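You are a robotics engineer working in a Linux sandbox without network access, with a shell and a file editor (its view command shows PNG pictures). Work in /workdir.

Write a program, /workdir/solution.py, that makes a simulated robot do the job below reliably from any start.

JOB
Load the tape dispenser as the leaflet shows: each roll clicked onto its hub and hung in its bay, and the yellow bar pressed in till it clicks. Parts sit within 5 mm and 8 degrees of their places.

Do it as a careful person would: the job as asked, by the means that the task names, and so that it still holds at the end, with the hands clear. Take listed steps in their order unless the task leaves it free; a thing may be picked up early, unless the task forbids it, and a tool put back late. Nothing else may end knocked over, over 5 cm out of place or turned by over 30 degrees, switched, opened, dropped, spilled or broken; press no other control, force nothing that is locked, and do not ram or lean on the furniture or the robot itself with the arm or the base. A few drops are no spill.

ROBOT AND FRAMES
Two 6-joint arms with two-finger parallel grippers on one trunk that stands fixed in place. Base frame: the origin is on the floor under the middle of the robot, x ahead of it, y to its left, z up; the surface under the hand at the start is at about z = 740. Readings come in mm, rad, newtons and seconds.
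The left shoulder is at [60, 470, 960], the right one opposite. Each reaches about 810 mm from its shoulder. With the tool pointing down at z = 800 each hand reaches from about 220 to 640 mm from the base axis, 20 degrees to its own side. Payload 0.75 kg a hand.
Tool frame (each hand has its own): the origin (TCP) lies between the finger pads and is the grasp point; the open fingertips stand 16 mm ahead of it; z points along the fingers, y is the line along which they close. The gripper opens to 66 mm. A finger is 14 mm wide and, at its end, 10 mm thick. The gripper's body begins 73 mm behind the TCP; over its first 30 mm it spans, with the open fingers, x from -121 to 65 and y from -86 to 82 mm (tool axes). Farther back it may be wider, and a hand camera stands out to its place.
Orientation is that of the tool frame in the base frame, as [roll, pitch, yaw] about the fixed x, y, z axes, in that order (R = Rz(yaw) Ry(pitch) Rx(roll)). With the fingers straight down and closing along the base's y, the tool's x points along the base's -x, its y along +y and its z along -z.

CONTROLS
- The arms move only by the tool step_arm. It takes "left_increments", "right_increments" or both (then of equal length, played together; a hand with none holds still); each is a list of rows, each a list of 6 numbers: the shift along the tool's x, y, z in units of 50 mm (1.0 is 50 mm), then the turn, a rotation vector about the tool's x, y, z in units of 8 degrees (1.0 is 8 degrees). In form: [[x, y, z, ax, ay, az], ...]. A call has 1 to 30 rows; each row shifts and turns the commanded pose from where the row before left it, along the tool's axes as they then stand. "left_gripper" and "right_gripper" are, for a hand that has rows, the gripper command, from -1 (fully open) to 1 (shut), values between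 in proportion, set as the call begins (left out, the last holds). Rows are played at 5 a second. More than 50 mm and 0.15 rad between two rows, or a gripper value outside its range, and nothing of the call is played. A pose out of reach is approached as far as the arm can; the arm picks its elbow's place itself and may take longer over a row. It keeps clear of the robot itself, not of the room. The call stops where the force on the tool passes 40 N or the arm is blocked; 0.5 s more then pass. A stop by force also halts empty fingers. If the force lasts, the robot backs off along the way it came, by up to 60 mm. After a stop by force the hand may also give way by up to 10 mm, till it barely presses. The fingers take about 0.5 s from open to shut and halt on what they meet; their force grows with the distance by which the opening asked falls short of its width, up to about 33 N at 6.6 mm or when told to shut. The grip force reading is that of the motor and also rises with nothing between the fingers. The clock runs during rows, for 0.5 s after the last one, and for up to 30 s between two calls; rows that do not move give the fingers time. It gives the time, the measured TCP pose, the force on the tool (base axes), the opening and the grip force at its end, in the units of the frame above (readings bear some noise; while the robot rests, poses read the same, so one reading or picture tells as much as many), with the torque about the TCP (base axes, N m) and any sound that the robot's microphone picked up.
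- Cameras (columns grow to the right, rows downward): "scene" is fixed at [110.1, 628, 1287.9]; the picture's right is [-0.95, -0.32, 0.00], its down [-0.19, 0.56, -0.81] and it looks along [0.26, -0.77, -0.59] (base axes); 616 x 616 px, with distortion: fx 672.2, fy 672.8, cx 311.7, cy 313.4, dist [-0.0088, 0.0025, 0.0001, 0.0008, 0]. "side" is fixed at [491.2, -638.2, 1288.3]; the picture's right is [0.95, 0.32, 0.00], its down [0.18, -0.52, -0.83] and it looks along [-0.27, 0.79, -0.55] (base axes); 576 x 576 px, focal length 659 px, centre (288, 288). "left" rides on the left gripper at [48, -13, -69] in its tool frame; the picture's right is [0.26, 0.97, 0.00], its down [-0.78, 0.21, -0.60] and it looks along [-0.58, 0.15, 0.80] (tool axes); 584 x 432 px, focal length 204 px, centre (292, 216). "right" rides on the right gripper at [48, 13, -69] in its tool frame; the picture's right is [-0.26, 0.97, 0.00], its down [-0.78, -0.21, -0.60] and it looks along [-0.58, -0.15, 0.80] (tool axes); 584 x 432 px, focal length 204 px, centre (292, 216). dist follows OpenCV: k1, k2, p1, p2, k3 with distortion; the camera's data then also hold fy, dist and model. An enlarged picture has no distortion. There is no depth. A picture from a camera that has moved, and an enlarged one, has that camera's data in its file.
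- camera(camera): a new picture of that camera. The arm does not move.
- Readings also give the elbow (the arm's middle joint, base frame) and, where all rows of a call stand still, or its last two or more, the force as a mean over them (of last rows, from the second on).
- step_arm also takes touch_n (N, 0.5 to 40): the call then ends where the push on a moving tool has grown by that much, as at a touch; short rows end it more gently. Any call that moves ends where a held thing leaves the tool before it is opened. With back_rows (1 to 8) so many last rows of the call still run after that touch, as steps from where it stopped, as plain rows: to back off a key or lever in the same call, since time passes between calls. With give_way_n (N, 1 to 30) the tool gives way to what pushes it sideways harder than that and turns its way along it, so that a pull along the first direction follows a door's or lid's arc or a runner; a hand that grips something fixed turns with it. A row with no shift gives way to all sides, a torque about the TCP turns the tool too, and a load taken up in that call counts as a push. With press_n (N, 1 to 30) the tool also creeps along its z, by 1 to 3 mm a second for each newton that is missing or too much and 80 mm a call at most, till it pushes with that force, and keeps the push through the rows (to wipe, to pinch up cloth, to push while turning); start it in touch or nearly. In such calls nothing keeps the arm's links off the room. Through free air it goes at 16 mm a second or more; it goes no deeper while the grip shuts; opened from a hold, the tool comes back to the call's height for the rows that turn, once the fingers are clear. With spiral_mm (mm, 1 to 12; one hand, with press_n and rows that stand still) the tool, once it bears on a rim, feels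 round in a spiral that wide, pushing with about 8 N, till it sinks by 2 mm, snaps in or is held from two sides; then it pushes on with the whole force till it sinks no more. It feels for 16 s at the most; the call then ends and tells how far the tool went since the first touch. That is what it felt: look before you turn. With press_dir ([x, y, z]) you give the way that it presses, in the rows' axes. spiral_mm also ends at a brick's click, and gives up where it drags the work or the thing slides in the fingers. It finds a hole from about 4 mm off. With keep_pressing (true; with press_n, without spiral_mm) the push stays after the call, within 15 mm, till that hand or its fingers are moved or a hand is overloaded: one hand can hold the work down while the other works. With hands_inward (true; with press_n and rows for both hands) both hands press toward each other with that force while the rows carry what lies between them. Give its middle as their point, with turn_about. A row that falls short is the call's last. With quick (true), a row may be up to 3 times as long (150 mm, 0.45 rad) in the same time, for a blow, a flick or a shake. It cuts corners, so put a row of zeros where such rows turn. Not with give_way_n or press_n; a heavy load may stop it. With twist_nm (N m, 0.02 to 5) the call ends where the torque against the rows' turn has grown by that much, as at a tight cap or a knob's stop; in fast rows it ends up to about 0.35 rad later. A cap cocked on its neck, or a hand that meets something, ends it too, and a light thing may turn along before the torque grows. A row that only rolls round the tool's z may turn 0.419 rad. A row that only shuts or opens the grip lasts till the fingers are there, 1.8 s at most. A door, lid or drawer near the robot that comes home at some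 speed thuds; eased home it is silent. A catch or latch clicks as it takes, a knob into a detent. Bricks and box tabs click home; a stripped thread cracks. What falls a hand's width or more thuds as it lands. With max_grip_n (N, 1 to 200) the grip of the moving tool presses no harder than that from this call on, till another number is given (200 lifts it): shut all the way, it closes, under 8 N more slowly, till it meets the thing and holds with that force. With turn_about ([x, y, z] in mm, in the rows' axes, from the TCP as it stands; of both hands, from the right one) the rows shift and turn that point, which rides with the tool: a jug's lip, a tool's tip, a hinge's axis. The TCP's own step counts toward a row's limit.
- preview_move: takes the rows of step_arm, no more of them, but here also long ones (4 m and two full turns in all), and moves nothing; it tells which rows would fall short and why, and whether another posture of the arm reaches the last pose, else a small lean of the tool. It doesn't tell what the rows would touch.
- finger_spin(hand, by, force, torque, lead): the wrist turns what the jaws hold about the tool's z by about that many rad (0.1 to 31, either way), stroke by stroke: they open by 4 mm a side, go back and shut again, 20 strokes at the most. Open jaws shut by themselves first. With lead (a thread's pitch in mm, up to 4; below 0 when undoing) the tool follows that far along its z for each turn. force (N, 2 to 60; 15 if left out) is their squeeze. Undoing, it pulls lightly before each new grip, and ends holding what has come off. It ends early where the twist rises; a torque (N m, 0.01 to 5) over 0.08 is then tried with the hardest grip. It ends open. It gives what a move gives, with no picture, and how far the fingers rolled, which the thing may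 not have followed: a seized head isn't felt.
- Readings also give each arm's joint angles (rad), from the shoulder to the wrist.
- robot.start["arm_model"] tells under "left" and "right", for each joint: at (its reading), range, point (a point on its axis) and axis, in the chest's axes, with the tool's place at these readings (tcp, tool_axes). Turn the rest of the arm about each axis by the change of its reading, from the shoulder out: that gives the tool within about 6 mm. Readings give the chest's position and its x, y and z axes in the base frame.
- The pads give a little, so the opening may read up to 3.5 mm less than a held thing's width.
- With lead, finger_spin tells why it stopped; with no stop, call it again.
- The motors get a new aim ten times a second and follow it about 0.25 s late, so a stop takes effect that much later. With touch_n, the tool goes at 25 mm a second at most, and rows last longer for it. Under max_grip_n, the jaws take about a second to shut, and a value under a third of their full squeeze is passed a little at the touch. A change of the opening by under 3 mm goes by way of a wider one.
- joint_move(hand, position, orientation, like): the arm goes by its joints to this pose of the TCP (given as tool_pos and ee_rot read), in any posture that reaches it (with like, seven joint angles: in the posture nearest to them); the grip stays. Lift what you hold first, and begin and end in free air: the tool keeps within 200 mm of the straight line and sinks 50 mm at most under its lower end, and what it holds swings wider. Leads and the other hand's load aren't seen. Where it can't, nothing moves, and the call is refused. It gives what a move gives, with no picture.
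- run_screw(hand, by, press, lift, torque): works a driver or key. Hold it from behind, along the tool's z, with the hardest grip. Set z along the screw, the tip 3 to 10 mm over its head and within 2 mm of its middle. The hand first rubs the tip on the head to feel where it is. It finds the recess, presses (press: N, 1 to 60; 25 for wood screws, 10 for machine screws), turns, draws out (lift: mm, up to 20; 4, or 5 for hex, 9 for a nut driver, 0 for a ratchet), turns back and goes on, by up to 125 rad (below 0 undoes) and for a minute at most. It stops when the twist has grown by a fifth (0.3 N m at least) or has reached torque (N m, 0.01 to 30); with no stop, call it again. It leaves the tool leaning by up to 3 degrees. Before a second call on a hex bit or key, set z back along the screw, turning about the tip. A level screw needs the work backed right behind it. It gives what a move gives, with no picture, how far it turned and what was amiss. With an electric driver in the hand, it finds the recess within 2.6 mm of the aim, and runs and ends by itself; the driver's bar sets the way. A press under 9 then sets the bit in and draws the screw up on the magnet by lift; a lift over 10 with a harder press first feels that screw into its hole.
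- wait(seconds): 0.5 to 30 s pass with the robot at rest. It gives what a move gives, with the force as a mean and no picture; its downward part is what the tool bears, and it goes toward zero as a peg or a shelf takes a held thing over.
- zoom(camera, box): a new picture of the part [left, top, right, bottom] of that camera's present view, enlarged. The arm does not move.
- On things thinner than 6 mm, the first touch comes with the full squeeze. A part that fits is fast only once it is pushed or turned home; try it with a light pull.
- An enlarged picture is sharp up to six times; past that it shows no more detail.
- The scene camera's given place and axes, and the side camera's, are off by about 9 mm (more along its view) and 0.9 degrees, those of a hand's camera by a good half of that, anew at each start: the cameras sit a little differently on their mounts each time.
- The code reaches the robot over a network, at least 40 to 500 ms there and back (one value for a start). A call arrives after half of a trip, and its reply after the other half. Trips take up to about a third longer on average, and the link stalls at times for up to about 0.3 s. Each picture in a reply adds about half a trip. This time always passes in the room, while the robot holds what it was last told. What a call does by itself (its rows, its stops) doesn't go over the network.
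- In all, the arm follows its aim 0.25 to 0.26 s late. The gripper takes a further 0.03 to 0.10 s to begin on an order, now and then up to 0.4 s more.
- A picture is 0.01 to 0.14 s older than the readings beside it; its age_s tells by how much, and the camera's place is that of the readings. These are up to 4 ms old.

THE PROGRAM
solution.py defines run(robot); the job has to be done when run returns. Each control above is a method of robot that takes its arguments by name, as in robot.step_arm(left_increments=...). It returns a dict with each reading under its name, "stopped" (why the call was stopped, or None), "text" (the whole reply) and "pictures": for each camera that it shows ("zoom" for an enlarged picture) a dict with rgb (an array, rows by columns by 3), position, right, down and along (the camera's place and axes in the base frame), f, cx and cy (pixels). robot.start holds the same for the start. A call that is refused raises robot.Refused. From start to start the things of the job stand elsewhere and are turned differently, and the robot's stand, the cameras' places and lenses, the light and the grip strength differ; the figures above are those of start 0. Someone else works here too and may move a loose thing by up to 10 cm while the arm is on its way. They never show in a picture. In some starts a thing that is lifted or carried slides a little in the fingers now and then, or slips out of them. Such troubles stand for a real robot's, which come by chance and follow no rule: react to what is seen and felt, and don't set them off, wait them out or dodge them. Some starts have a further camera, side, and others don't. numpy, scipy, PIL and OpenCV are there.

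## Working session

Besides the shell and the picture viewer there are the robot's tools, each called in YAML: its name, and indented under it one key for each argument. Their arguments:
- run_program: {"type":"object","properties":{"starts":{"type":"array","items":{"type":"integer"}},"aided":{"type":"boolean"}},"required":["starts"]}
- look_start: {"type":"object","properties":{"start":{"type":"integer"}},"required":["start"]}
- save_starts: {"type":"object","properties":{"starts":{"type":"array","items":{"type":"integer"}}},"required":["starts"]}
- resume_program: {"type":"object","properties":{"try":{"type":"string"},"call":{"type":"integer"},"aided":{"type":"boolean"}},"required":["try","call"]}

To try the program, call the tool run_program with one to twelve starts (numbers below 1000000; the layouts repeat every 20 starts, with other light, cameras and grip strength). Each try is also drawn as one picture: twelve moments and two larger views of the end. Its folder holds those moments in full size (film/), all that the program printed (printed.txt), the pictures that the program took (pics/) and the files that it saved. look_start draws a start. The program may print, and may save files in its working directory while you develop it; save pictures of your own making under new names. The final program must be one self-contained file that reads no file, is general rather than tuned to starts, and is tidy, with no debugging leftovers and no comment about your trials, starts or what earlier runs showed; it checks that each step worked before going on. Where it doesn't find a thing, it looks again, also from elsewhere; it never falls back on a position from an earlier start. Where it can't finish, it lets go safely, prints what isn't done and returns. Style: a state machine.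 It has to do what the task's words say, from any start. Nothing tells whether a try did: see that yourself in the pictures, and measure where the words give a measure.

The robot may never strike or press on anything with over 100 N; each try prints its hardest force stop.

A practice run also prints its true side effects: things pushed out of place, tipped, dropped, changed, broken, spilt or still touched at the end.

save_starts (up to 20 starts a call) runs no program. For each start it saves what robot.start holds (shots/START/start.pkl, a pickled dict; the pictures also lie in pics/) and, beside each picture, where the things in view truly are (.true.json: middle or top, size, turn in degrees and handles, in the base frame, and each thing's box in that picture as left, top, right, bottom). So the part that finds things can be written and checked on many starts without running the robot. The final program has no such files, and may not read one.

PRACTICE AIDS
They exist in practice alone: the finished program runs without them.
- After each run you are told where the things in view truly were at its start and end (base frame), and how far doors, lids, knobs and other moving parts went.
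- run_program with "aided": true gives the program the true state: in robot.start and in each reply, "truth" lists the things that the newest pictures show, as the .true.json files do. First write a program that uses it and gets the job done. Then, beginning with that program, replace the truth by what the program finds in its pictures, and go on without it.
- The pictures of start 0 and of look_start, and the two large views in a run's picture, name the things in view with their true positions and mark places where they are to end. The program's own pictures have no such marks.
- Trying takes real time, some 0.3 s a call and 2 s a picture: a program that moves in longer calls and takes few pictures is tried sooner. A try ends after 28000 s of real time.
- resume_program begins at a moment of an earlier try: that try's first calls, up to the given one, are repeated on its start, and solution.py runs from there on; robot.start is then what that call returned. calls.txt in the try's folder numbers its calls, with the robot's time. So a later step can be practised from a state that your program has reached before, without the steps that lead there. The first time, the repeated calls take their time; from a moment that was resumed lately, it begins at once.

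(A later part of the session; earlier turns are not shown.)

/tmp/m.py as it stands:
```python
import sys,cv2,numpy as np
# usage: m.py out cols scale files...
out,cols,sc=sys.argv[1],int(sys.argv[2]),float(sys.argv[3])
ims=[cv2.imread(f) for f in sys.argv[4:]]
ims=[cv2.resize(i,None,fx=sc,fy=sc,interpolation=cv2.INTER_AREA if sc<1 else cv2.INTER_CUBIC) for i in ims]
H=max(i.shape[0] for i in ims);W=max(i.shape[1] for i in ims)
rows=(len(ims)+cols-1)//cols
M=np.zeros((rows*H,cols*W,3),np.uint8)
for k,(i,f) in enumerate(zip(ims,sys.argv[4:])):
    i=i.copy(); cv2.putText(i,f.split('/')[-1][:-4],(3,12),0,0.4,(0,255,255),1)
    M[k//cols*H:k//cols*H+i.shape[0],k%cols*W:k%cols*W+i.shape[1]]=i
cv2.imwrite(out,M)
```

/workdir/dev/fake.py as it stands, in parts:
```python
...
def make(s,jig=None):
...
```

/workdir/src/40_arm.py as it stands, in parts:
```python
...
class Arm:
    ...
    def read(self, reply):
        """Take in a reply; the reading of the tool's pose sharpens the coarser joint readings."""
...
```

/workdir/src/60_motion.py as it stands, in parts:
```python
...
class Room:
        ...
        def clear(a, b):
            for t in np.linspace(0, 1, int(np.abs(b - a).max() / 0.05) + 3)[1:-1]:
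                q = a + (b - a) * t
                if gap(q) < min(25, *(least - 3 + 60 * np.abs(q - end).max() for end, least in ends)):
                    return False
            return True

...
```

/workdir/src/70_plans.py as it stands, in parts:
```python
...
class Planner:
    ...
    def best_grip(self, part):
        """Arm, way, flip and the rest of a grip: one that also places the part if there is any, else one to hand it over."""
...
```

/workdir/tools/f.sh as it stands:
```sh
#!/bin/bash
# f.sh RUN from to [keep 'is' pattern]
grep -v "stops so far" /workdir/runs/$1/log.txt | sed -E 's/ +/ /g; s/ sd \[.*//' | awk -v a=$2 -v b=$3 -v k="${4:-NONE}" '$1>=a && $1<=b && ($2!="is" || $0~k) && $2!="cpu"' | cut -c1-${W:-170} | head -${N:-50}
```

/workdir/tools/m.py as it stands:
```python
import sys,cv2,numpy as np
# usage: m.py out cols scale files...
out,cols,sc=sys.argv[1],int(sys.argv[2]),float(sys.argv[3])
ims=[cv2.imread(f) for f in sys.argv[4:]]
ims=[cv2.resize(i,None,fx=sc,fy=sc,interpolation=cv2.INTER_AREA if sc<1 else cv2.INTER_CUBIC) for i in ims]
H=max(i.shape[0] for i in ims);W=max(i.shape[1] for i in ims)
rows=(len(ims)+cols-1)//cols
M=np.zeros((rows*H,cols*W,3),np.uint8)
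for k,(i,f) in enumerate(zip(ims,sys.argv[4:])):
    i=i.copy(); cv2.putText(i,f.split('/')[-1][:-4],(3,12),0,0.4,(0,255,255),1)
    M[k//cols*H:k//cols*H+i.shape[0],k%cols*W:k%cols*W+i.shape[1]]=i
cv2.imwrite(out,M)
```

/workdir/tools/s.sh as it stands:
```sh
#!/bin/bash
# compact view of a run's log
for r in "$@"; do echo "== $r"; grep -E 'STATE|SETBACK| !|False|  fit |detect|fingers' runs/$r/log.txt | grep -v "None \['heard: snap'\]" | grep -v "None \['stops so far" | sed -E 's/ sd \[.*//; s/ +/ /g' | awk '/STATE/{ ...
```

```bash
cd /workdir; ls runs/025_start6/pics | head -20; python tools/m.py /tmp/a.png 2 1 runs/025_start6/pics/052_*.png runs/025_start6/pics/053_*.png runs/025_start6/ov/053.jpg runs/025_start6/pics/029_*.png; cat dev/ck.py dev/plan_all.py
```

```text
000_left.json
000_left.png
000_right.json
000_right.png
000_scene.json
000_scene.png
000_side.json
000_side.png
006_right.json
006_right.png
007_zoom.json
007_zoom.png
009_zoom.json
009_zoom.png
010_zoom.json
010_zoom.png
012_zoom.json
012_zoom.png
013_zoom.json
013_zoom.png
exec(open('/workdir/dev/fake.py').read())
import zlib,io
class Upk(pickle.Unpickler):
    def persistent_load(s,k): return None if k=='robot' else globals()[k]
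def load(p): return Upk(io.BytesIO(zlib.decompress(open(p,'rb').read()))).load()[1]
exec(open('/workdir/dev/fake.py').read())
_opt=optimise; NOTE=[]
def lab(x): return x.side[0] if hasattr(x,'side') else 'w%d'%x.width if hasattr(x,'width') else '' if hasattr(x,'shape') and x.shape else str(round(x))
def optimise(*a,**k):
    r=_opt(*a,**k); c=r[1]; c=c if isinstance(c,tuple) else (c,)
    if len(a[2])>2: NOTE.append('%.2f %s %s'%(r[0],''.join(map(lab,c)),np.round(r[2],2).tolist()))
    return r
V='-v' in sys.argv
def play(s,j,upto=None):
    t=time.time(); j.state='review'; line=[]
    try:
        while j.state and len(line)<20:
            NOTE.clear(); st=j.state; j.state=getattr(j,st)()
            if j.state=='recover': j.state='review'; j.fumbles=0
            if st!='review':
                if V: print('  ',st,NOTE,round(time.time()-t))
                line.append(st[:6]+''.join(' '+' '.join(n.split()[:2]) for n in NOTE))
            if st==upto: break
        r='ok'
    except Setback as e: r='FAIL %s %s %s'%(st,e,NOTE[-1:])
    print(s,r,'|'.join(line),round(time.time()-t),j.robot.n,flush=True)
if __name__=='__main__' and 'plan_all' in sys.argv[0]:
    for s in map(int,[a for a in sys.argv[1:] if a[0]!='-']): play(s,make(s))[ WARN:0@0.095] global loadsave.cpp:275 findDecoder imread_('runs/025_start6/pics/052_*.png'): can't open/read file: check file path/integrity
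[ WARN:0@0.095] global loadsave.cpp:275 findDecoder imread_('runs/025_start6/pics/053_*.png'): can't open/read file: check file path/integrity
[ WARN:0@0.100] global loadsave.cpp:275 findDecoder imread_('runs/025_start6/pics/029_*.png'): can't open/read file: check file path/integrity
Traceback (most recent call last):
  File "/workdir/tools/m.py", line 5, in <module>
    ims=[cv2.resize(i,None,fx=sc,fy=sc,interpolation=cv2.INTER_AREA if sc<1 else cv2.INTER_CUBIC) for i in ims]
         ~~~~~~~~~~^^^^^^^^^^^^^^^^^^^^^^^^^^^^^^^^^^^^^^^^^^^^^^^^^^^^^^^^^^^^^^^^^^^^^^^^^^^^^^
cv2.error: OpenCV(4.12.0) /io/opencv/modules/imgproc/src/resize.cpp:4208: error: (-215:Assertion failed) !ssize.empty() in function 'resize'
```

View /tmp/a.png

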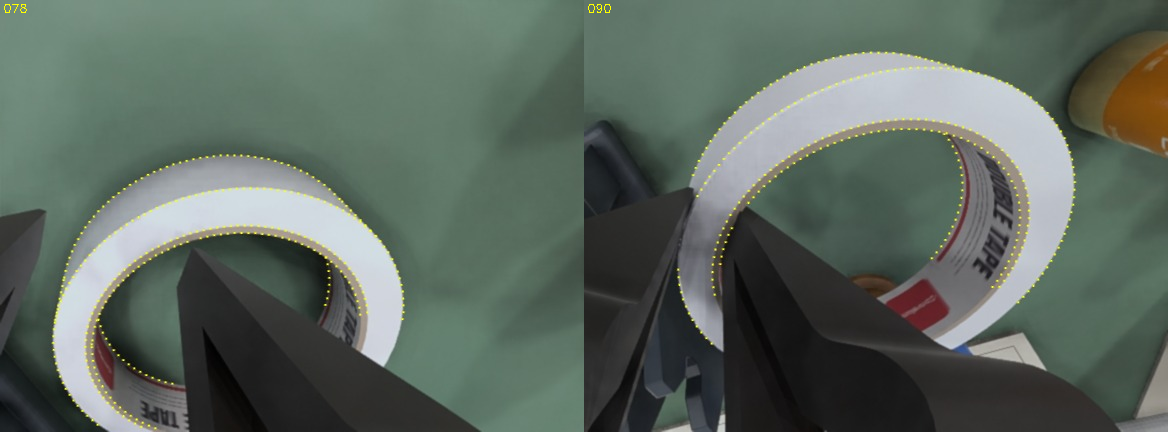

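```bash
cd /workdir; ls runs/025_start6/pics/*.png | xargs -n1 basename | tr '\n' ' '; python tools/m.py /tmp/a.png 2 1 runs/025_start6/ov/053.jpg runs/025_start6/ov/070.jpg runs/025_start6/ov/029.jpg runs/025_start6/ov/049.jpg
```

```text
000_left.png 000_right.png 000_scene.png 000_side.png 006_right.png 007_zoom.png 009_zoom.png 010_zoom.png 012_zoom.png 013_zoom.png 015_zoom.png 016_zoom.png 018_zoom.png 024_left.png 025_zoom.png 027_zoom.png 028_zoom.png 030_zoom.png 031_zoom.png 040_zoom.png 045_zoom.png 058_right.png 059_zoom.png 060_zoom.png 061_zoom.png 063_zoom.png 064_zoom.png 065_zoom.png 070_right.png 071_zoom.png 072_zoom.png 080_right.png 081_zoom.png 082_zoom.png 084_zoom.png 085_zoom.png 086_zoom.png 087_zoom.png 091_right.png 092_zoom.png 093_zoom.png 101_right.png 102_zoom.png 103_zoom.png 104_zoom.png 105_zoom.png 107_zoom.png 108_zoom.png 111_right.png 112_zoom.png 113_zoom.png 121_right.png 122_zoom.png 123_zoom.png 124_zoom.png 125_zoom.png 126_zoom.png 127_zoom.png 131_right.png 132_zoom.png 133_zoom.png 141_right.png 142_zoom.png 143_zoom.png 144_zoom.png 145_zoom.png 146_zoom.png 147_zoom.png 151_right.png 152_zoom.png 153_zoom.png 160_right.png 161_zoom.png 162_zoom.png 163_zoom.png 164_zoom.png 165_zoom.png 166_zoom.png 170_right.png 171_zoom.png 172_zoom.png 179_right.png 180_zoom.png 181_zoom.png 182_zoom.png 183_zoom.png 184_zoom.png 185_zoom.png 189_right.png 190_zoom.png 191_zoom.png 198_right.png 199_zoom.png 200_zoom.png 201_zoom.png 202_zoom.png 203_zoom.png 204_zoom.png 207_right.png 208_zoom.png 209_zoom.png 218_right.png 219_zoom.png 220_zoom.png 222_zoom.png 223_zoom.png 224_zoom.png 225_zoom.png 228_right.png 229_zoom.png 230_zoom.png 237_right.png 238_zoom.png 239_zoom.png 240_zoom.png 241_zoom.png 242_zoom.png 243_zoom.png 247_right.png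 248_zoom.png 249_zoom.png 255_right.png 257_zoom.png 258_zoom.png 259_zoom.png 260_zoom.png 261_zoom.png 262_zoom.png 265_right.png 266_zoom.png 267_zoom.png 274_right.png 275_zoom.png 276_zoom.png 277_zoom.png 278_zoom.png 279_zoom.png 280_zoom.png 283_right.png 284_zoom.png 285_zoom.png 290_zoom.png 294_zoom.png 303_right.png 304_zoom.png 305_zoom.png 306_zoom.png 307_zoom.png 308_zoom.png 309_zoom.png 313_right.png 314_zoom.png 315_zoom.png 321_right.png 322_zoom.png 323_zoom.png 324_zoom.png 325_zoom.png 326_zoom.png 327_zoom.png 331_right.png 332_zoom.png 333_zoom.png 339_right.png 340_zoom.png 341_zoom.png 342_zoom.png 343_zoom.png 344_zoom.png 345_zoom.png 349_right.png 350_zoom.png 351_zoom.png 357_right.png 358_zoom.png 359_zoom.png 360_zoom.png 361_zoom.png 362_zoom.png 363_zoom.png 366_right.png 367_zoom.png 368_zoom.png 375_right.png 376_zoom.png 377_zoom.png 378_zoom.png 379_zoom.png 380_zoom.png 381_zoom.png 384_right.png 385_zoom.png 386_zoom.png 393_right.png 394_zoom.png 395_zoom.png 396_zoom.png 397_zoom.png 398_zoom.png 399_zoom.png 402_right.png 403_zoom.png 404_zoom.png 408_zoom.png 413_zoom.png 422_right.png 423_zoom.png 424_zoom.png 425_zoom.png 426_zoom.png 427_zoom.png 428_zoom.png 431_right.png 432_zoom.png 433_zoom.png 439_right.png 440_zoom.png 442_zoom.png 443_zoom.png 444_zoom.png 445_zoom.png 446_zoom.png 449_right.png 450_zoom.png 451_zoom.png 457_right.png 458_zoom.png 459_zoom.png 460_zoom.png 461_zoom.png 462_zoom.png 463_zoom.png 466_right.png 467_zoom.png 468_zoom.png 475_right.png 476_zoom.png 477_zoom.png 478_zoom.png 479_zoom.png 480_zoom.png 481_zoom.png 484_right.png 485_zoom.png 486_zoom.png 492_right.png 493_zoom.png 494_zoom.png 495_zoom.png 496_zoom.png 497_zoom.png 499_zoom.png 502_right.png 503_zoom.png 504_zoom.png 510_right.png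 511_zoom.png 512_zoom.png 513_zoom.png 514_zoom.png 515_zoom.png 516_zoom.png 519_right.png 520_zoom.png 521_zoom.png 
```

View /tmp/a.png

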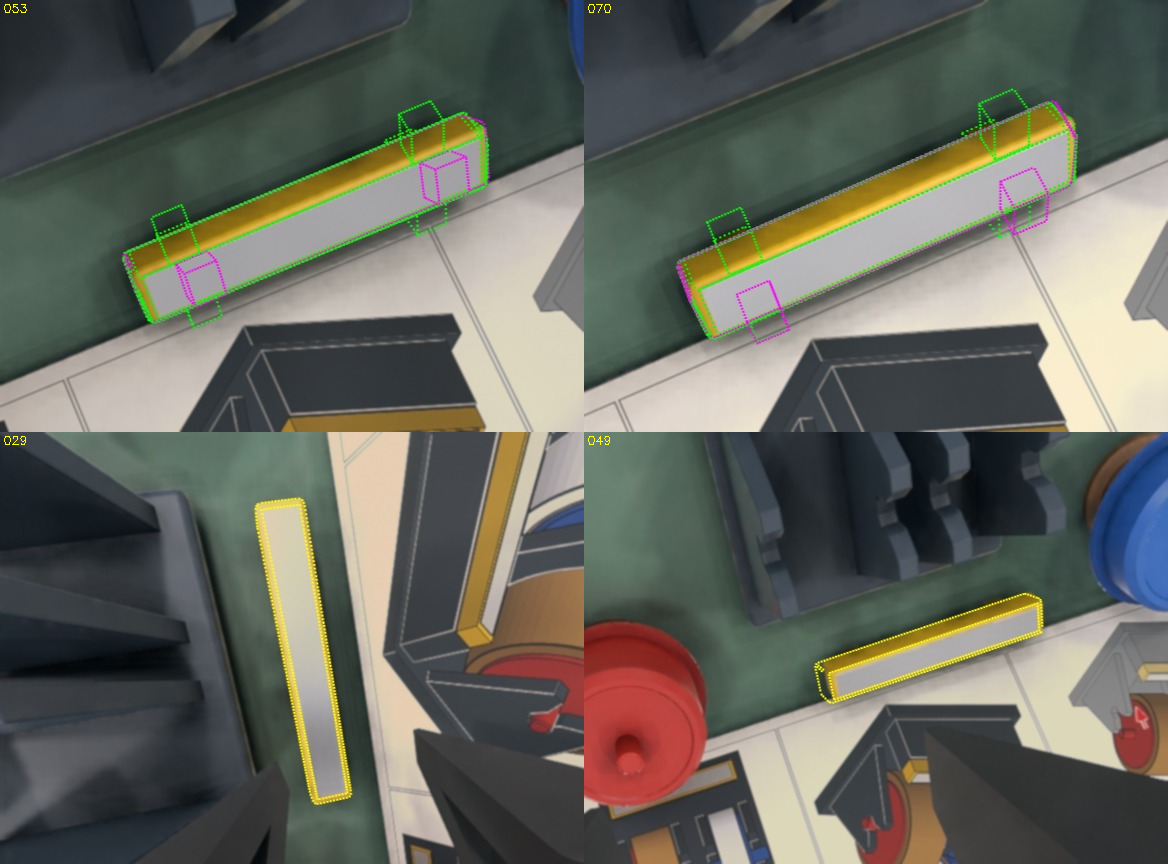

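```bash
cd /workdir; cat > /tmp/t1.py <<'EOF'
exec(open('/workdir/dev/plan_all.py').read().split("if __name__")[0])
cases=eval(sys.argv[1])
for b,d in cases:
    j=make(6,{'bar':(b[0]-598,b[1]+45,0),'dispenser':(d[0],d[1],0)}); NOTE.clear(); t=time.time()
    j.planner.best_grip(j.bar); print(b,d,NOTE,round(time.time()-t),flush=True)
EOF
python /tmp/t1.py "[((605,-16),(0,0)),((605,-16),(-20,0)),((605,-16),(-40,0)),((598,-45),(-20,0)),((598,-45),(-40,0)),((612,-16),(-40,0)),((612,0),(-45,0))]" > /tmp/o1 & python /tmp/t1.py "[((580,-16),(0,0)),((580,-45),(0,0)),((590,-30),(0,0)),((605,-70),(0,0)),((605,15),(0,0)),((580,0),(0,0)),((590,-16),(-40,0))]" > /tmp/o2; wait; cat /tmp/o1 /tmp/o2
```

```text
(605, -16) (0, 0) ['-0.30 rw180 [-2.38, 0.28, 1.53, 0.0, 0.39, -0.0]', '-0.16 rw183 [0.44, 1.53, 0.0, 0.31, -0.0]'] 11
(605, -16) (-20, 0) ['-0.28 rw183 [-3.92, 0.61, 1.73, 0.0, 0.27, 0.0]', '-0.15 rw183 [0.51, 2.11, 0.05, 0.27, 0.0]'] 15
(605, -16) (-40, 0) ['0.15 rw183 [-1.31, 0.48, 1.65, 0.0, 0.42, -0.0]', '0.16 rw183 [0.47, 1.69, 0.0, 0.42, -0.0]'] 24
(598, -45) (-20, 0) ['0.21 rw180 [-0.04, 0.23, 2.43, 0.02, 0.38, 0.27]', '0.23 rw180 [0.23, 2.4, 0.01, 0.38, 0.27]'] 20
(598, -45) (-40, 0) ['0.34 rw180 [-3.09, 0.25, 3.46, 0.0, 0.31, -0.0]'] 12
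(612, -16) (-40, 0) ['0.12 rw183 [-2.86, 0.53, 1.6, 0.01, 0.45, -0.02]', '0.11 rw183 [0.53, 1.59, 0.0, 0.44, -0.0]'] 22
(612, 0) (-45, 0) ['0.03 rw183 [-2.42, 0.51, 2.89, 1.39, 0.44, -0.01]', '0.09 rw183 [0.56, 2.79, 0.01, 0.45, -0.01]'] 20
(580, -16) (0, 0) ['-0.26 rw180 [-0.88, 0.2, 1.31, 0.02, 0.33, -0.0]', '-0.14 rw180 [0.48, 0.96, 0.05, 0.15, 0.0]'] 12
(580, -45) (0, 0) ['-0.21 rw180 [-2.5, 0.35, 2.54, 0.05, 0.06, -0.02]', '-0.10 rw180 [0.37, 2.4, 0.01, 0.07, -0.0]'] 14
(590, -30) (0, 0) ['-0.01 rw180 [-1.41, 0.33, 3.99, 1.75, 0.16, -0.01]', '0.02 rw180 [0.34, 4.0, 2.93, 0.17, -0.01]'] 19
(605, -70) (0, 0) ['0.07 rw183 [-3.52, 0.11, 2.23, 0.07, 0.34, 0.19]', '0.14 rw180 [0.26, 0.56, 0.03, 0.36, 0.21]'] 20
(605, 15) (0, 0) ['-0.31 lw183 [-0.06, -0.29, -1.36, 0.01, 0.4, -0.0]', '-0.15 lw183 [-0.28, -1.39, 0.0, 0.41, 0.0]'] 10
(580, 0) (0, 0) ['-0.29 rw183 [-0.58, 0.32, 1.36, 0.0, 0.33, -0.0]', '-0.15 rw183 [0.42, 1.26, 0.0, 0.26, -0.0]'] 12
(590, -16) (-40, 0) ['0.09 rw183 [-3.82, 0.53, 1.47, 0.01, 0.28, 0.0]', '0.09 rw183 [0.68, 1.05, 0.06, 0.04, -0.34]'] 24
```

```bash
cd /workdir; for r in 11 12 16 20 21 22 24; do echo "== $r"; grep -E "SETBACK|heard: pop|refused|False|plan (-|0\.[012])" runs/025_start$r/log.txt | sed -E 's/ sd \[.*//; s/ +/ /g' | cut -c1-130; done; N=60 W=130 tools/f.sh 025_start20 $(grep -m1 "STATE hang_reel" runs/025_start20/log.txt | cut -d' ' -f1) $(grep -m1 "SETBACK" runs/025_start20/log.txt | cut -d' ' -f1) 'white reel|disp'
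```

```text
== 11
113 plan -0.41 0 [0.0, 3.33]
113 plan 0.14 3 [0.0, 3.77]
129 plan -0.39 0 [0.0, 3.31]
129 plan 0.14 3 [0.0, 3.77]
148 plan 0.15 [3.8]
== 12
154 ! refused joint_move it found no way there; nothing moved
== 16
30 SETBACK pick the bar has been moved
157 plan 0.20 0 [0.0, 2.97]
173 plan 0.21 0 [0.0, 2.99]
== 20
7 detect r white roll False 
152 ! refused joint_move it found no way there; nothing moved
185 SETBACK hang_reel the white reel has caught on an edge
301 SETBACK pick the kraft reel slipped from the right hand
302 SETBACK recover the left arm was stopped: stopped in row 1 (right hand): the held thing left the tool; the commanded pose is n
330 ! step_arm None ['heard: pop']
== 21
10 detect r bar False 
115 plan -1.98 0 [0.0, 4.0]
115 plan -1.99 3 [0.0, 4.0]
131 plan -1.98 0 [0.0, 4.0]
131 plan -1.99 3 [0.0, 4.0]
151 plan -1.99 [4.0]
270 plan -1.34 0 [0.0, 4.0]
270 plan -1.33 3 [0.0, 4.0]
== 22
7 detect r white roll False 
69 track l white roll False e0.20 c0.18 sh0.77 [ -7.2 -14.5 1.6 10.1 41.3 0. ]
69 SETBACK pick the white roll is not where it was
82 track r white roll False e0.44 c0.38 sh0.63 [-35.3 -10.2 -13.5 20. -5.9 -0.1]
147 plan 0.03 0 [0.0, 3.06]
163 plan 0.02 0 [0.0, 3.05]
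== 24
63 ! step_arm None ['heard: pop']
142 plan -0.79 0 [0.0, 4.0]
142 plan -0.81 3 [0.0, 4.0]
158 plan -0.79 0 [0.0, 4.0]
158 plan -0.81 3 [0.0, 4.0]
177 plan -0.73 [4.0]
149 track r white reel True e0.70 c0.70 sh0.96 [ 0.2 0.5 2.6 1.1 0.5 -0. ]
149 plan 0.83 [2.08]
149 STATE hang_reel
151 travel l 2 calls [-0.24, -0.23, 1.76, -0.0, 1.62, -0.24] miss [ -2.3 -18.9 -4.2 0.4 -0.1 -0.8] tool [ 341.9 395.2 1088.1]
151 plan 0.83 [2.08]
152 ! refused joint_move it found no way there; nothing moved
157 travel r 6 calls [1.17, 0.73, 0.87, -0.41, 1.3, 1.17] miss [-4.1 3.4 5.1 6.1 -5.1 -3.8] tool [364.6 41.4 955.5]
158 track r dispenser True e0.74 c0.69 sh0.40 [ 0.7 0.6 -1.9 0.1 0. 0.3]
158 track r white reel True e0.70 c0.64 sh0.95 [ 1.3 -4.9 -3.1 -2.8 -0.8 0. ]
159 step r [ 0.6 -0.2 -11.2] miss [-1.1 -3.7 -7.6 -0.7 0.5 -0.2] F [ -5.3 -12.4 -2.1] 25.4
160 step r [ 1.7 3.5 -3.6] miss [-1. -0.9 -1.5 0.1 0.3 -0.1] F [ -5. -11.2 -1.8] 25.4
161 track r dispenser True e0.82 c0.80 sh0.40 [-0.1 -0.1 -0.2 -0.1 0.2 0. ]
161 track r white reel True e0.59 c0.62 sh0.98 [-0.4 1.2 1.7 1.8 1.1 -0. ]
162 step r [ 0.9 1.1 -2.2] miss [-1.9 1.3 -6.9 -0.2 0.3 -0.3] F [ 5.3 13.4 -1. ] 25.4
163 step r [ 1.9 -1.3 1.9] miss [-0.1 0.9 -2.5 0.2 0.2 -0. ] F [ 5.6 13.8 -1.5] 25.4
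164 step r [ 0.1 -0.9 -2. ] miss [ 0.5 0.2 -2.5 -0. -0.1 0.1] F [3.8 8.8 0.2] 25.4
165 step r [-0.5 -0.2 -2. ] miss [-0.6 1. 1.3 0.4 0.3 0.1] F [0.9 1.7 0.6] 25.4
166 step r [ 0.6 -1. -5.8] miss [ 0. 1.6 3.1 0. -0.3 0.4] F [-0.4 1.6 5.8] 25.4
167 step r [-0. -1.6 -7.6] miss [ 0.3 2.1 7.2 0.2 -0.5 0.2] F [-0.6 3.2 10.8] 25.4
168 step r [-0.2 -3.6 15.9] miss [-0.3 0.9 -2.6 0. -0.1 0.1] F [-1.6 -0.5 -4.5] 25.4
169 step r [ 0.3 -0.9 -2.4] miss [ 0.3 1.9 2.3 0.4 -0. 0.1] F [1.8 6.3 1.5] 25.4
170 step r [-0.3 -1.9 -6.9] miss [ 0.6 1.8 6.4 0.5 -0.1 -0.2] F [1.1 2.9 1.9] 25.4
171 step r [-0.8 1.2 3.2] miss [ 0.2 -0.9 -2. -0. 0.1 -0.3] F [ -5.4 -12.1 -1.6] 25.4
172 step r [-0.2 0.9 -3. ] miss [ 0.4 -0.2 2.9 0.1 0.1 -0.2] F [0.4 0.6 1.1] 25.4
173 step r [-0.4 0.2 -7.4] miss [-0.5 -0.2 -2.9 -0.5 0.3 0.1] F [1.5 2. 0.6] 25.4
174 step r [ 0.5 0.2 -1.6] miss [-0.1 -0.2 -0.6 -0.3 0. 0.3] F [ 5.8 14.6 -1.2] 25.4
175 step r [ 0.1 0.2 -4. ] miss [-0.1 -0.4 3.2 -0. -0.3 0.2] F [0.2 0. 0.7] 25.4
176 step r [ 0.1 0.4 -7.7] miss [ 0.3 0.7 7.4 0.2 -0.5 0.3] F [-0.8 1.5 8.3] 25.4
177 step r [ 0. -5.2 15.7] miss [-1.3 0.1 0.5 0.2 0.2 -0.1] F [-1.2 1.7 -4.4] 25.5
178 step r [ 1.3 -0.1 -5.5] miss [ 0.4 -0.4 -1.3 -0.5 -0.2 -0. ] F [-0.5 -1. 1.6] 25.5
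179 step r [-0.4 0.4 -3.2] miss [ 0.7 0.9 2.6 -0.1 -0.2 0.2] F [ 4. 10.2 3.8] 25.5
180 step r [-0.7 -0.9 -7.1] miss [ 1. 1.3 7. 0.1 -0.4 0.3] F [2. 7.2 7.7] 25.6
181 step r [-1.4 4.7 7.1] miss [0.3 1.5 0.3 0.1 0. 0.1] F [ -4.7 -12.8 -2.1] 25.6
182 step r [-0.3 -1.5 -5.3] miss [ 0.3 -1.1 -4.5 -0.6 -0.1 0.2] F [3.9 9. 0.7] 25.6
183 step r [-0.3 1.1 -0. ] miss [-1. 0.3 -1.9 0.1 0.3 0.1] F [-0.1 0.4 -1.3] 25.6
184 step r [ 1. -0.3 -2.7] miss [ 0.3 0.6 1.9 0.2 -0.2 0.1] F [2.3 5.9 0.5] 25.6
185 step r [-0.3 -0.6 -6.5] miss [ 1. 1.4 5.5 0.1 -0.7 0.5] F [1.1 7.3 8.2] 25.6
185 SETBACK hang_reel the white reel has caught on an edge
185 is dispenser None [369.8 4.4 785.1] [ 0. 0.1 -86.2] truth ([373.0, 8.0, 785.0], -85.0, 0)
185 is white reel right [386.8 46.1 872.3] [ -90.2 35.8 -175.8] truth ([387.0, 51.0, 870.0], -176.0, 89)
185 STATE recover
```

```bash
cd /workdir; N=40 W=130 tools/f.sh 025_start24 44 70 'is bar'; N=12 tools/s.sh 025_start24 | tail -4; N=40 W=130 tools/f.sh 025_start20 320 345 'is kraft|is bar'; tools/s.sh 025_start20 | tail -14; grep -n "heard" runs/025_start20/log.txt
```

```text
44 step l [ -1.4 -1.1 -19.2] miss [-0.1 0.1 1.2 -0.3 -0.3 0.1] F [0.7 0.1 2.3] 16.9
45 step l [ -1.2 -1.2 -20.4] miss [-0.6 -1.4 1.5 -0.5 -0. -0.2] F [ 0.5 -0.9 2.7] 16.9
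46 track l dispenser True e0.82 c0.78 sh0.44 [ 0.3 -0.5 0.8 0. -0.1 0. ]
46 track l bar True e0.87 c0.42 sh0.55 [-0.1 0.1 0.2 0.1 -0.1 -0.1]
47 step l [ 0.3 1.2 -19.2] miss [-1.5 1.2 -1.9 0.3 0.5 0.1] F [-1.9 1.8 1.6] 16.9
48 track l dispenser True e0.81 c0.75 sh0.33 [ 0.2 -0.3 0.5 -0.1 -0. 0.1]
48 track l bar True e0.87 c0.42 sh0.54 [-0.1 0.1 0.1 -0. -0.1 -0.1]
49 step l [ 1.3 -1.4 0.2] miss [-0.4 0.4 -0.5 0.1 0.2 0.1] F [-1.6 0.6 -1. ] 16.9
50 step l [ 0.4 -0.4 -4.5] miss [ 1. -0.5 1. -0.2 -0.2 0.3] F [ 0.9 -1.3 2.5] 16.9
51 step l [-1. 0.5 -5. ] miss [ 1.5 -0.6 0.3 -0.2 -0.3 0.3] F [ 0.4 -1. 3.4] 16.9
52 step l [-1.5 0.6 -4.3] miss [ 2.5 -2. 4. -0.6 -0.6 0.4] F [-0.5 0.5 8.4] 16.9
53 step l [-2.5 2. 9. ] miss [ 0.5 -0.3 1.6 -0.2 -0.2 0.1] F [-0.8 -0.1 -3.8] 16.9
54 step l [-0.5 0.3 -6.6] miss [ 0.5 -0.8 0.3 -0.1 0. 0.1] F [ 0.1 -1.2 2.7] 16.9
55 step l [-0.5 0.8 -4.3] miss [ 0.5 -0.7 0.7 -0.2 -0.1 0.1] F [ 2.2 -1.3 3.1] 16.9
56 step l [-0.5 0.7 -4.7] miss [ 0.4 -0.1 1.8 -0.2 -0.1 0. ] F [ 0.1 -0.6 4.4] 16.9
57 step l [-0.4 0.1 -5.8] miss [ 0.1 -0. 0.3 -0.1 0. 0.2] F [1.1 0. 1.9] 16.9
58 press [346.2 148.7 821.6] F [ 0.2 -0.8 4. ]
59 press [346.2 148.7 821.4] F [-0.3 -0.8 8.7]
60 press [346.3 148.7 821.3] F [ 2. -2.3 14.3]
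61 press [346.2 148.8 821.4] F [-0.9 0.9 14.1]
62 ! step_arm None ['heard: snap']
62 press [346.2 148.4 821.4] F [-0.8 0. 15.7]
63 ! step_arm None ['heard: pop']
63 press [346.5 148.3 821.4] F [ 2.3 -2.5 -1.5]
64 grip l 29.9 -> 29.9
65 step l [ 0. 0. 19.2] miss [-0.1 -0.3 0.9 -0. -0. -0.3] F [-0.6 0.8 -3.8] 29.9
66 step l [ 0.1 0.3 18.2] miss [ 0.3 0.8 -0.5 0.2 -0.2 -0.1] F [ 0.4 1. -3.5] 29.9
67 step l [-0.3 -0.8 19.7] miss [-0.4 0.6 -0.4 0.1 0. -0.4] F [-1. 0.6 -3.8] 29.9
68 step l [ 0.4 -0.6 19.6] miss [ 0.3 0.4 0.8 -0.1 -0.2 0.3] F [-0.2 0.2 -3.3] 29.9
69 track l dispenser True e0.80 c0.74 sh0.56 [-0.4 0.7 -1. 0.1 0. -0. ]
69 track l bar True e0.85 c0.41 sh0.89 [-0.7 -0.6 -1.4 -0.5 -0.5 0.2]
69 is bar None [351. 94.5 805.1] [-0.9 -0.7 95. ] truth ([356.0, 98.0, 807.0], -83.0, 0)
69 STATE press_bar
69 plan 1.00 l3 [-0.0, 0.55]
70 grip l 2.0 -> 2.0
8 detect r white roll True [419.3 252.4 752. ] [0. 0. 0.]
9 fit e0.73 c0.94 sh1.00
9 detect r wide hub True [520.1 -41.3 799. ] [-0. 0. 0.2]

320 grip r 36.0 -> 36.0
322 travel r 2 calls [1.16, 0.62, 1.24, -0.18, 1.21, -0.4] miss [ 2.2 -1.3 1. 0.2 1.8 7.1] tool [301.7 -6.7 887.9]
323 track r bar True e0.84 c0.43 sh0.93 [ 4.8 -2. 6.3 -0.7 -1.8 0. ]
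324 step r [ 0.6 0.6 -19.4] miss [-0.1 0.2 0.6 -0.2 -0.1 0.3] F [1. 0.8 2. ] 36.0
325 step r [ 0.6 0.4 -20. ] miss [-1. -1.1 -1.3 -0.1 -0.1 0.3] F [0.5 0.1 1.6] 36.0
326 track r bar True e0.83 c0.33 sh0.96 [ 1.2 -1.1 1.3 -0.6 -0.6 0.2]
327 step r [ 0.6 0.3 -11.8] miss [-0.6 -0.4 -0.3 -0. 0. -0. ] F [0.6 2.1 1.6] 36.0
328 step r [ 1.2 0.7 -11.5] miss [-1. 0.6 -0. -0.2 0.3 0.3] F [0.8 1. 2.1] 36.0
329 grip r 0 -> 18.9
330 ! step_arm None ['heard: pop']
330 step r [ 0. 0. 17.5] miss [-1.8 0.6 0.3 0. 0.1 -0.4] F [-0.6 -1. -3.8] 17.0
331 step r [ 1.8 -0.6 17.2] miss [-1.3 0.6 0.1 -0. 0.1 -0.1] F [ 0. -1. -4.9] 17.0
332 step r [ 1.3 -0.6 17.4] miss [-1.5 -0.3 0.5 -0. 0.1 -0.3] F [ 0.2 -0.4 -4.1] 17.0
333 step r [ 1.5 0.3 17. ] miss [-0.9 -0.2 -0.2 -0. 0.2 0. ] F [-0.8 -0.4 -4.2] 17.0
333 is bar right [303.7 -4.2 873.7] [-12.1 1.1 94.1] truth ([309.0, 1.0, 875.0], -85.0, 9)
333 is kraft reel None [430.2 -99.5 790.4] [-152.1 89.6 -14.2] truth ([436.0, -96.0, 790.0], -131.0, 90)
334 track r bar True e0.82 c0.38 sh0.87 [-1.3 1.6 -1.7 4. -0.2 -0. ]
334 plan 0.99 [3.06]
334 STATE set_bar
334 plan 0.99 [3.9]
336 travel r 2 calls [1.1, 0.65, 1.13, -0.03, 1.29, -0.51] miss [ -3.5 -2.4 6.5 -3.7 -10. -1.4] tool [308.2 -4.8 894.7]
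337 track r dispenser True e0.79 c0.73 sh0.60 [ 6.3 -4.3 -3.4 -0.6 -0.8 -0.2]
337 track r bar True e0.82 c0.38 sh0.86 [ 0. -0.1 0. -0.2 0.1 -0. ]
338 step r [ -2.9 -2.2 -16.8] miss [ 0.9 -0.5 -1.7 0. -0.1 0.2] F [ 0.2 -1. 1.8] 17.1
339 step r [ -3.7 -1.7 -15.1] miss [-0. -0.3 -2.2 -0.2 0.3 -0. ] F [-0.7 -2. 1.5] 17.1
340 track r dispenser True e0.81 c0.78 sh0.54 [-0.7 0.8 -0.6 -0. 0. 0.2]
340 track r bar True e0.83 c0.39 sh0.86 [-0. -0.1 0.1 -0.4 0. 0. ]
341 step r [ 0.4 0.5 -16. ] miss [ 0.2 0.1 1.6 -0. -0.1 0.2] F [0.6 2.1 1.5] 17.1
342 track r dispenser True e0.81 c0.78 sh0.54 [ 0.1 0.2 -0.6 -0.1 -0. 0. ]
342 track r bar True e0.83 c0.39 sh0.86 [ 0. -0.1 0.1 -0.4 0.1 -0. ]
343 step r [-0.1 -0.3 -3.9] miss [-0.9 -0.3 -0.2 0.1 -0.1 0.2] F [0.6 2.2 2.2] 17.1
344 step r [ 0.9 0.3 -4.8] miss [-0.3 1.5 0.7 0.3 -0.1 0.1] F [-4.3 -9.7 -0.2] 17.1
345 step r [ 0.3 -1.5 -4.7] miss [ 0.8 0.6 0.8 0.1 -0.3 0.2] F [0.4 1.8 2.6] 17.1
311 fit e0.68 c0.70 sh1.00
311 fit e0.72 c0.64 sh1.00
312 fit e0.68 c0.70 sh1.00
312 fit e0.72 c0.63 sh1.00
313 fit e0.69 c0.68 sh1.00
313 fit e0.73 c0.62 sh1.00
313 detect r kraft reel True [ 428.4 -104. 781.8] [-143.1 89.7 -5.1]
314:examine 
318 fit e0.74 c0.65 sh1.00
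318 fit e0.68 c0.64 sh1.00
319:pick 
330 ! step_arm None ['heard: pop']
334:set_bar 355:pick 372:hang_reel 406:finish 406:survey 413:finish 

84:52   ! step_arm None ['heard: snap']
168:107   ! step_arm None ['heard: snap']
416:282   ! step_arm None ['heard: snap']
508:330   ! step_arm None ['heard: pop']
537:348   ! step_arm None ['heard: snap']
```

```bash
cd /workdir; N=50 W=150 tools/f.sh 025_start20 301 319 'is bar|is disp|is white' | grep -v "step\|grip\| fit "; N=50 W=150 tools/f.sh 025_start20 150 300 'is bar|is disp' | grep -E " is |STATE|track . (disp|bar)"
```

```text
301 SETBACK pick the kraft reel slipped from the right hand
301 is dispenser None [369.8 4. 785.1] [ 0. 0. -86.2] truth ([373.0, 8.0, 785.0], -85.0, 0)
301 is bar None [305.3 0.6 806.1] [ 0.6 -1.2 94.2] truth ([309.0, 2.0, 807.0], -85.0, 0)
301 is white reel None [385.8 40.6 810.7] [ -90.1 34.7 -176.2] truth ([387.0, 46.0, 812.0], -175.0, 90)
301 STATE recover
302 SETBACK recover the left arm was stopped: stopped in row 1 (right hand): the held thing left the tool; the commanded pose is now the measured one
302 is dispenser None [369.8 4. 785.1] [ 0. 0. -86.2] truth ([373.0, 8.0, 785.0], -85.0, 0)
302 is bar None [305.3 0.6 806.1] [ 0.6 -1.2 94.2] truth ([309.0, 2.0, 807.0], -85.0, 0)
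302 is white reel None [385.8 40.6 810.7] [ -90.1 34.7 -176.2] truth ([387.0, 46.0, 812.0], -175.0, 90)
302 STATE recover
305 is dispenser None [369.8 4. 785.1] [ 0. 0. -86.2] truth ([373.0, 8.0, 785.0], -85.0, 0)
305 is bar None [305.3 0.6 806.1] [ 0.6 -1.2 94.2] truth ([309.0, 2.0, 807.0], -85.0, 0)
305 is white reel None [385.8 40.6 810.7] [ -90.1 34.7 -176.2] truth ([387.0, 46.0, 812.0], -175.0, 90)
305 STATE survey
307 travel r 2 calls [0.94, 0.42, 0.89, 0.04, 1.72, 0.96] miss [ 1.5 -17.2 -6.2 2.4 3. 0.2] tool [ 336.9 -74.9 1098. ]
309 track r dispenser True e0.79 c0.62 sh0.78 [-0.3 1.6 -0.9 0.4 0. -0.2]
310 track r white reel True e0.77 c0.72 sh0.71 [ 1.3 0.3 -0. -0. 0. -0. ]
313 detect r kraft reel True [ 428.4 -104. 781.8] [-143.1 89.7 -5.1]
314 track r bar True e0.86 c0.35 sh1.00 [-6.3 1.8 -8.4 0.5 3.6 -0.3]
314 is dispenser None [369.9 4.4 785.2] [ 0. 0. -86.2] truth ([373.0, 8.0, 785.0], -85.0, 0)
314 is bar None [303.8 -4.8 800.5] [ 1.1 2.3 93.9] truth ([309.0, 2.0, 807.0], -85.0, 0)
314 is white reel None [385. 40.9 810.2] [ -90.2 34.7 -176.4] truth ([387.0, 46.0, 812.0], -175.0, 90)
314 STATE examine
316 travel r 2 calls [0.77, 0.63, 0.88, 0.03, 1.61, 0.78] miss [-9.8 -4.3 -2.2 -3.2 -5. 3.6] tool [ 437.5 -107.2 985.9]
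318 examine r kraft reel True [430.5 -99.5 790.3] [-134.6 89.8 3.3]
319 track r dispenser True e0.79 c0.67 sh0.33 [-0.7 0.4 -0.3 -0. 0.4 -0.1]
319 is dispenser None [369.9 4.4 785.1] [ 0. 0. -86.3] truth ([373.0, 8.0, 785.0], -85.0, 0)
319 is bar None [303.7 -4.8 800.7] [ 1.1 2.4 93.9] truth ([309.0, 2.0, 807.0], -85.0, 0)
319 is white reel None [385.1 40.8 810.2] [ -90.2 34.7 -176.4] truth ([387.0, 46.0, 812.0], -175.0, 90)
319 STATE pick
319 plan 0.43 rw18 0 [-4.0, -0.0, -0.74, 0.01, -0.23, 0.0]
158 track r dispenser True e0.74 c0.69 sh0.40 [ 0.7 0.6 -1.9 0.1 0. 0.3]
161 track r dispenser True e0.82 c0.80 sh0.40 [-0.1 -0.1 -0.2 -0.1 0.2 0. ]
185 is dispenser None [369.8 4.4 785.1] [ 0. 0.1 -86.2] truth ([373.0, 8.0, 785.0], -85.0, 0)
185 is bar None [306.4 0.1 806. ] [-1.3 0.4 94. ] truth ([309.0, 2.0, 807.0], -85.0, 0)
185 STATE recover
188 is dispenser None [369.8 4.4 785.1] [ 0. 0.1 -86.2] truth ([373.0, 8.0, 785.0], -85.0, 0)
188 is bar None [306.4 0.1 806. ] [-1.3 0.4 94. ] truth ([309.0, 2.0, 807.0], -85.0, 0)
188 STATE survey
194 track l dispenser True e0.65 c0.75 sh0.89 [ 0.2 0.5 -1.1 0.1 -0.2 -0.2]
197 track l bar True e0.84 c0.39 sh1.00 [ 1.1 1.8 0.6 1.9 -1.7 0.1]
```

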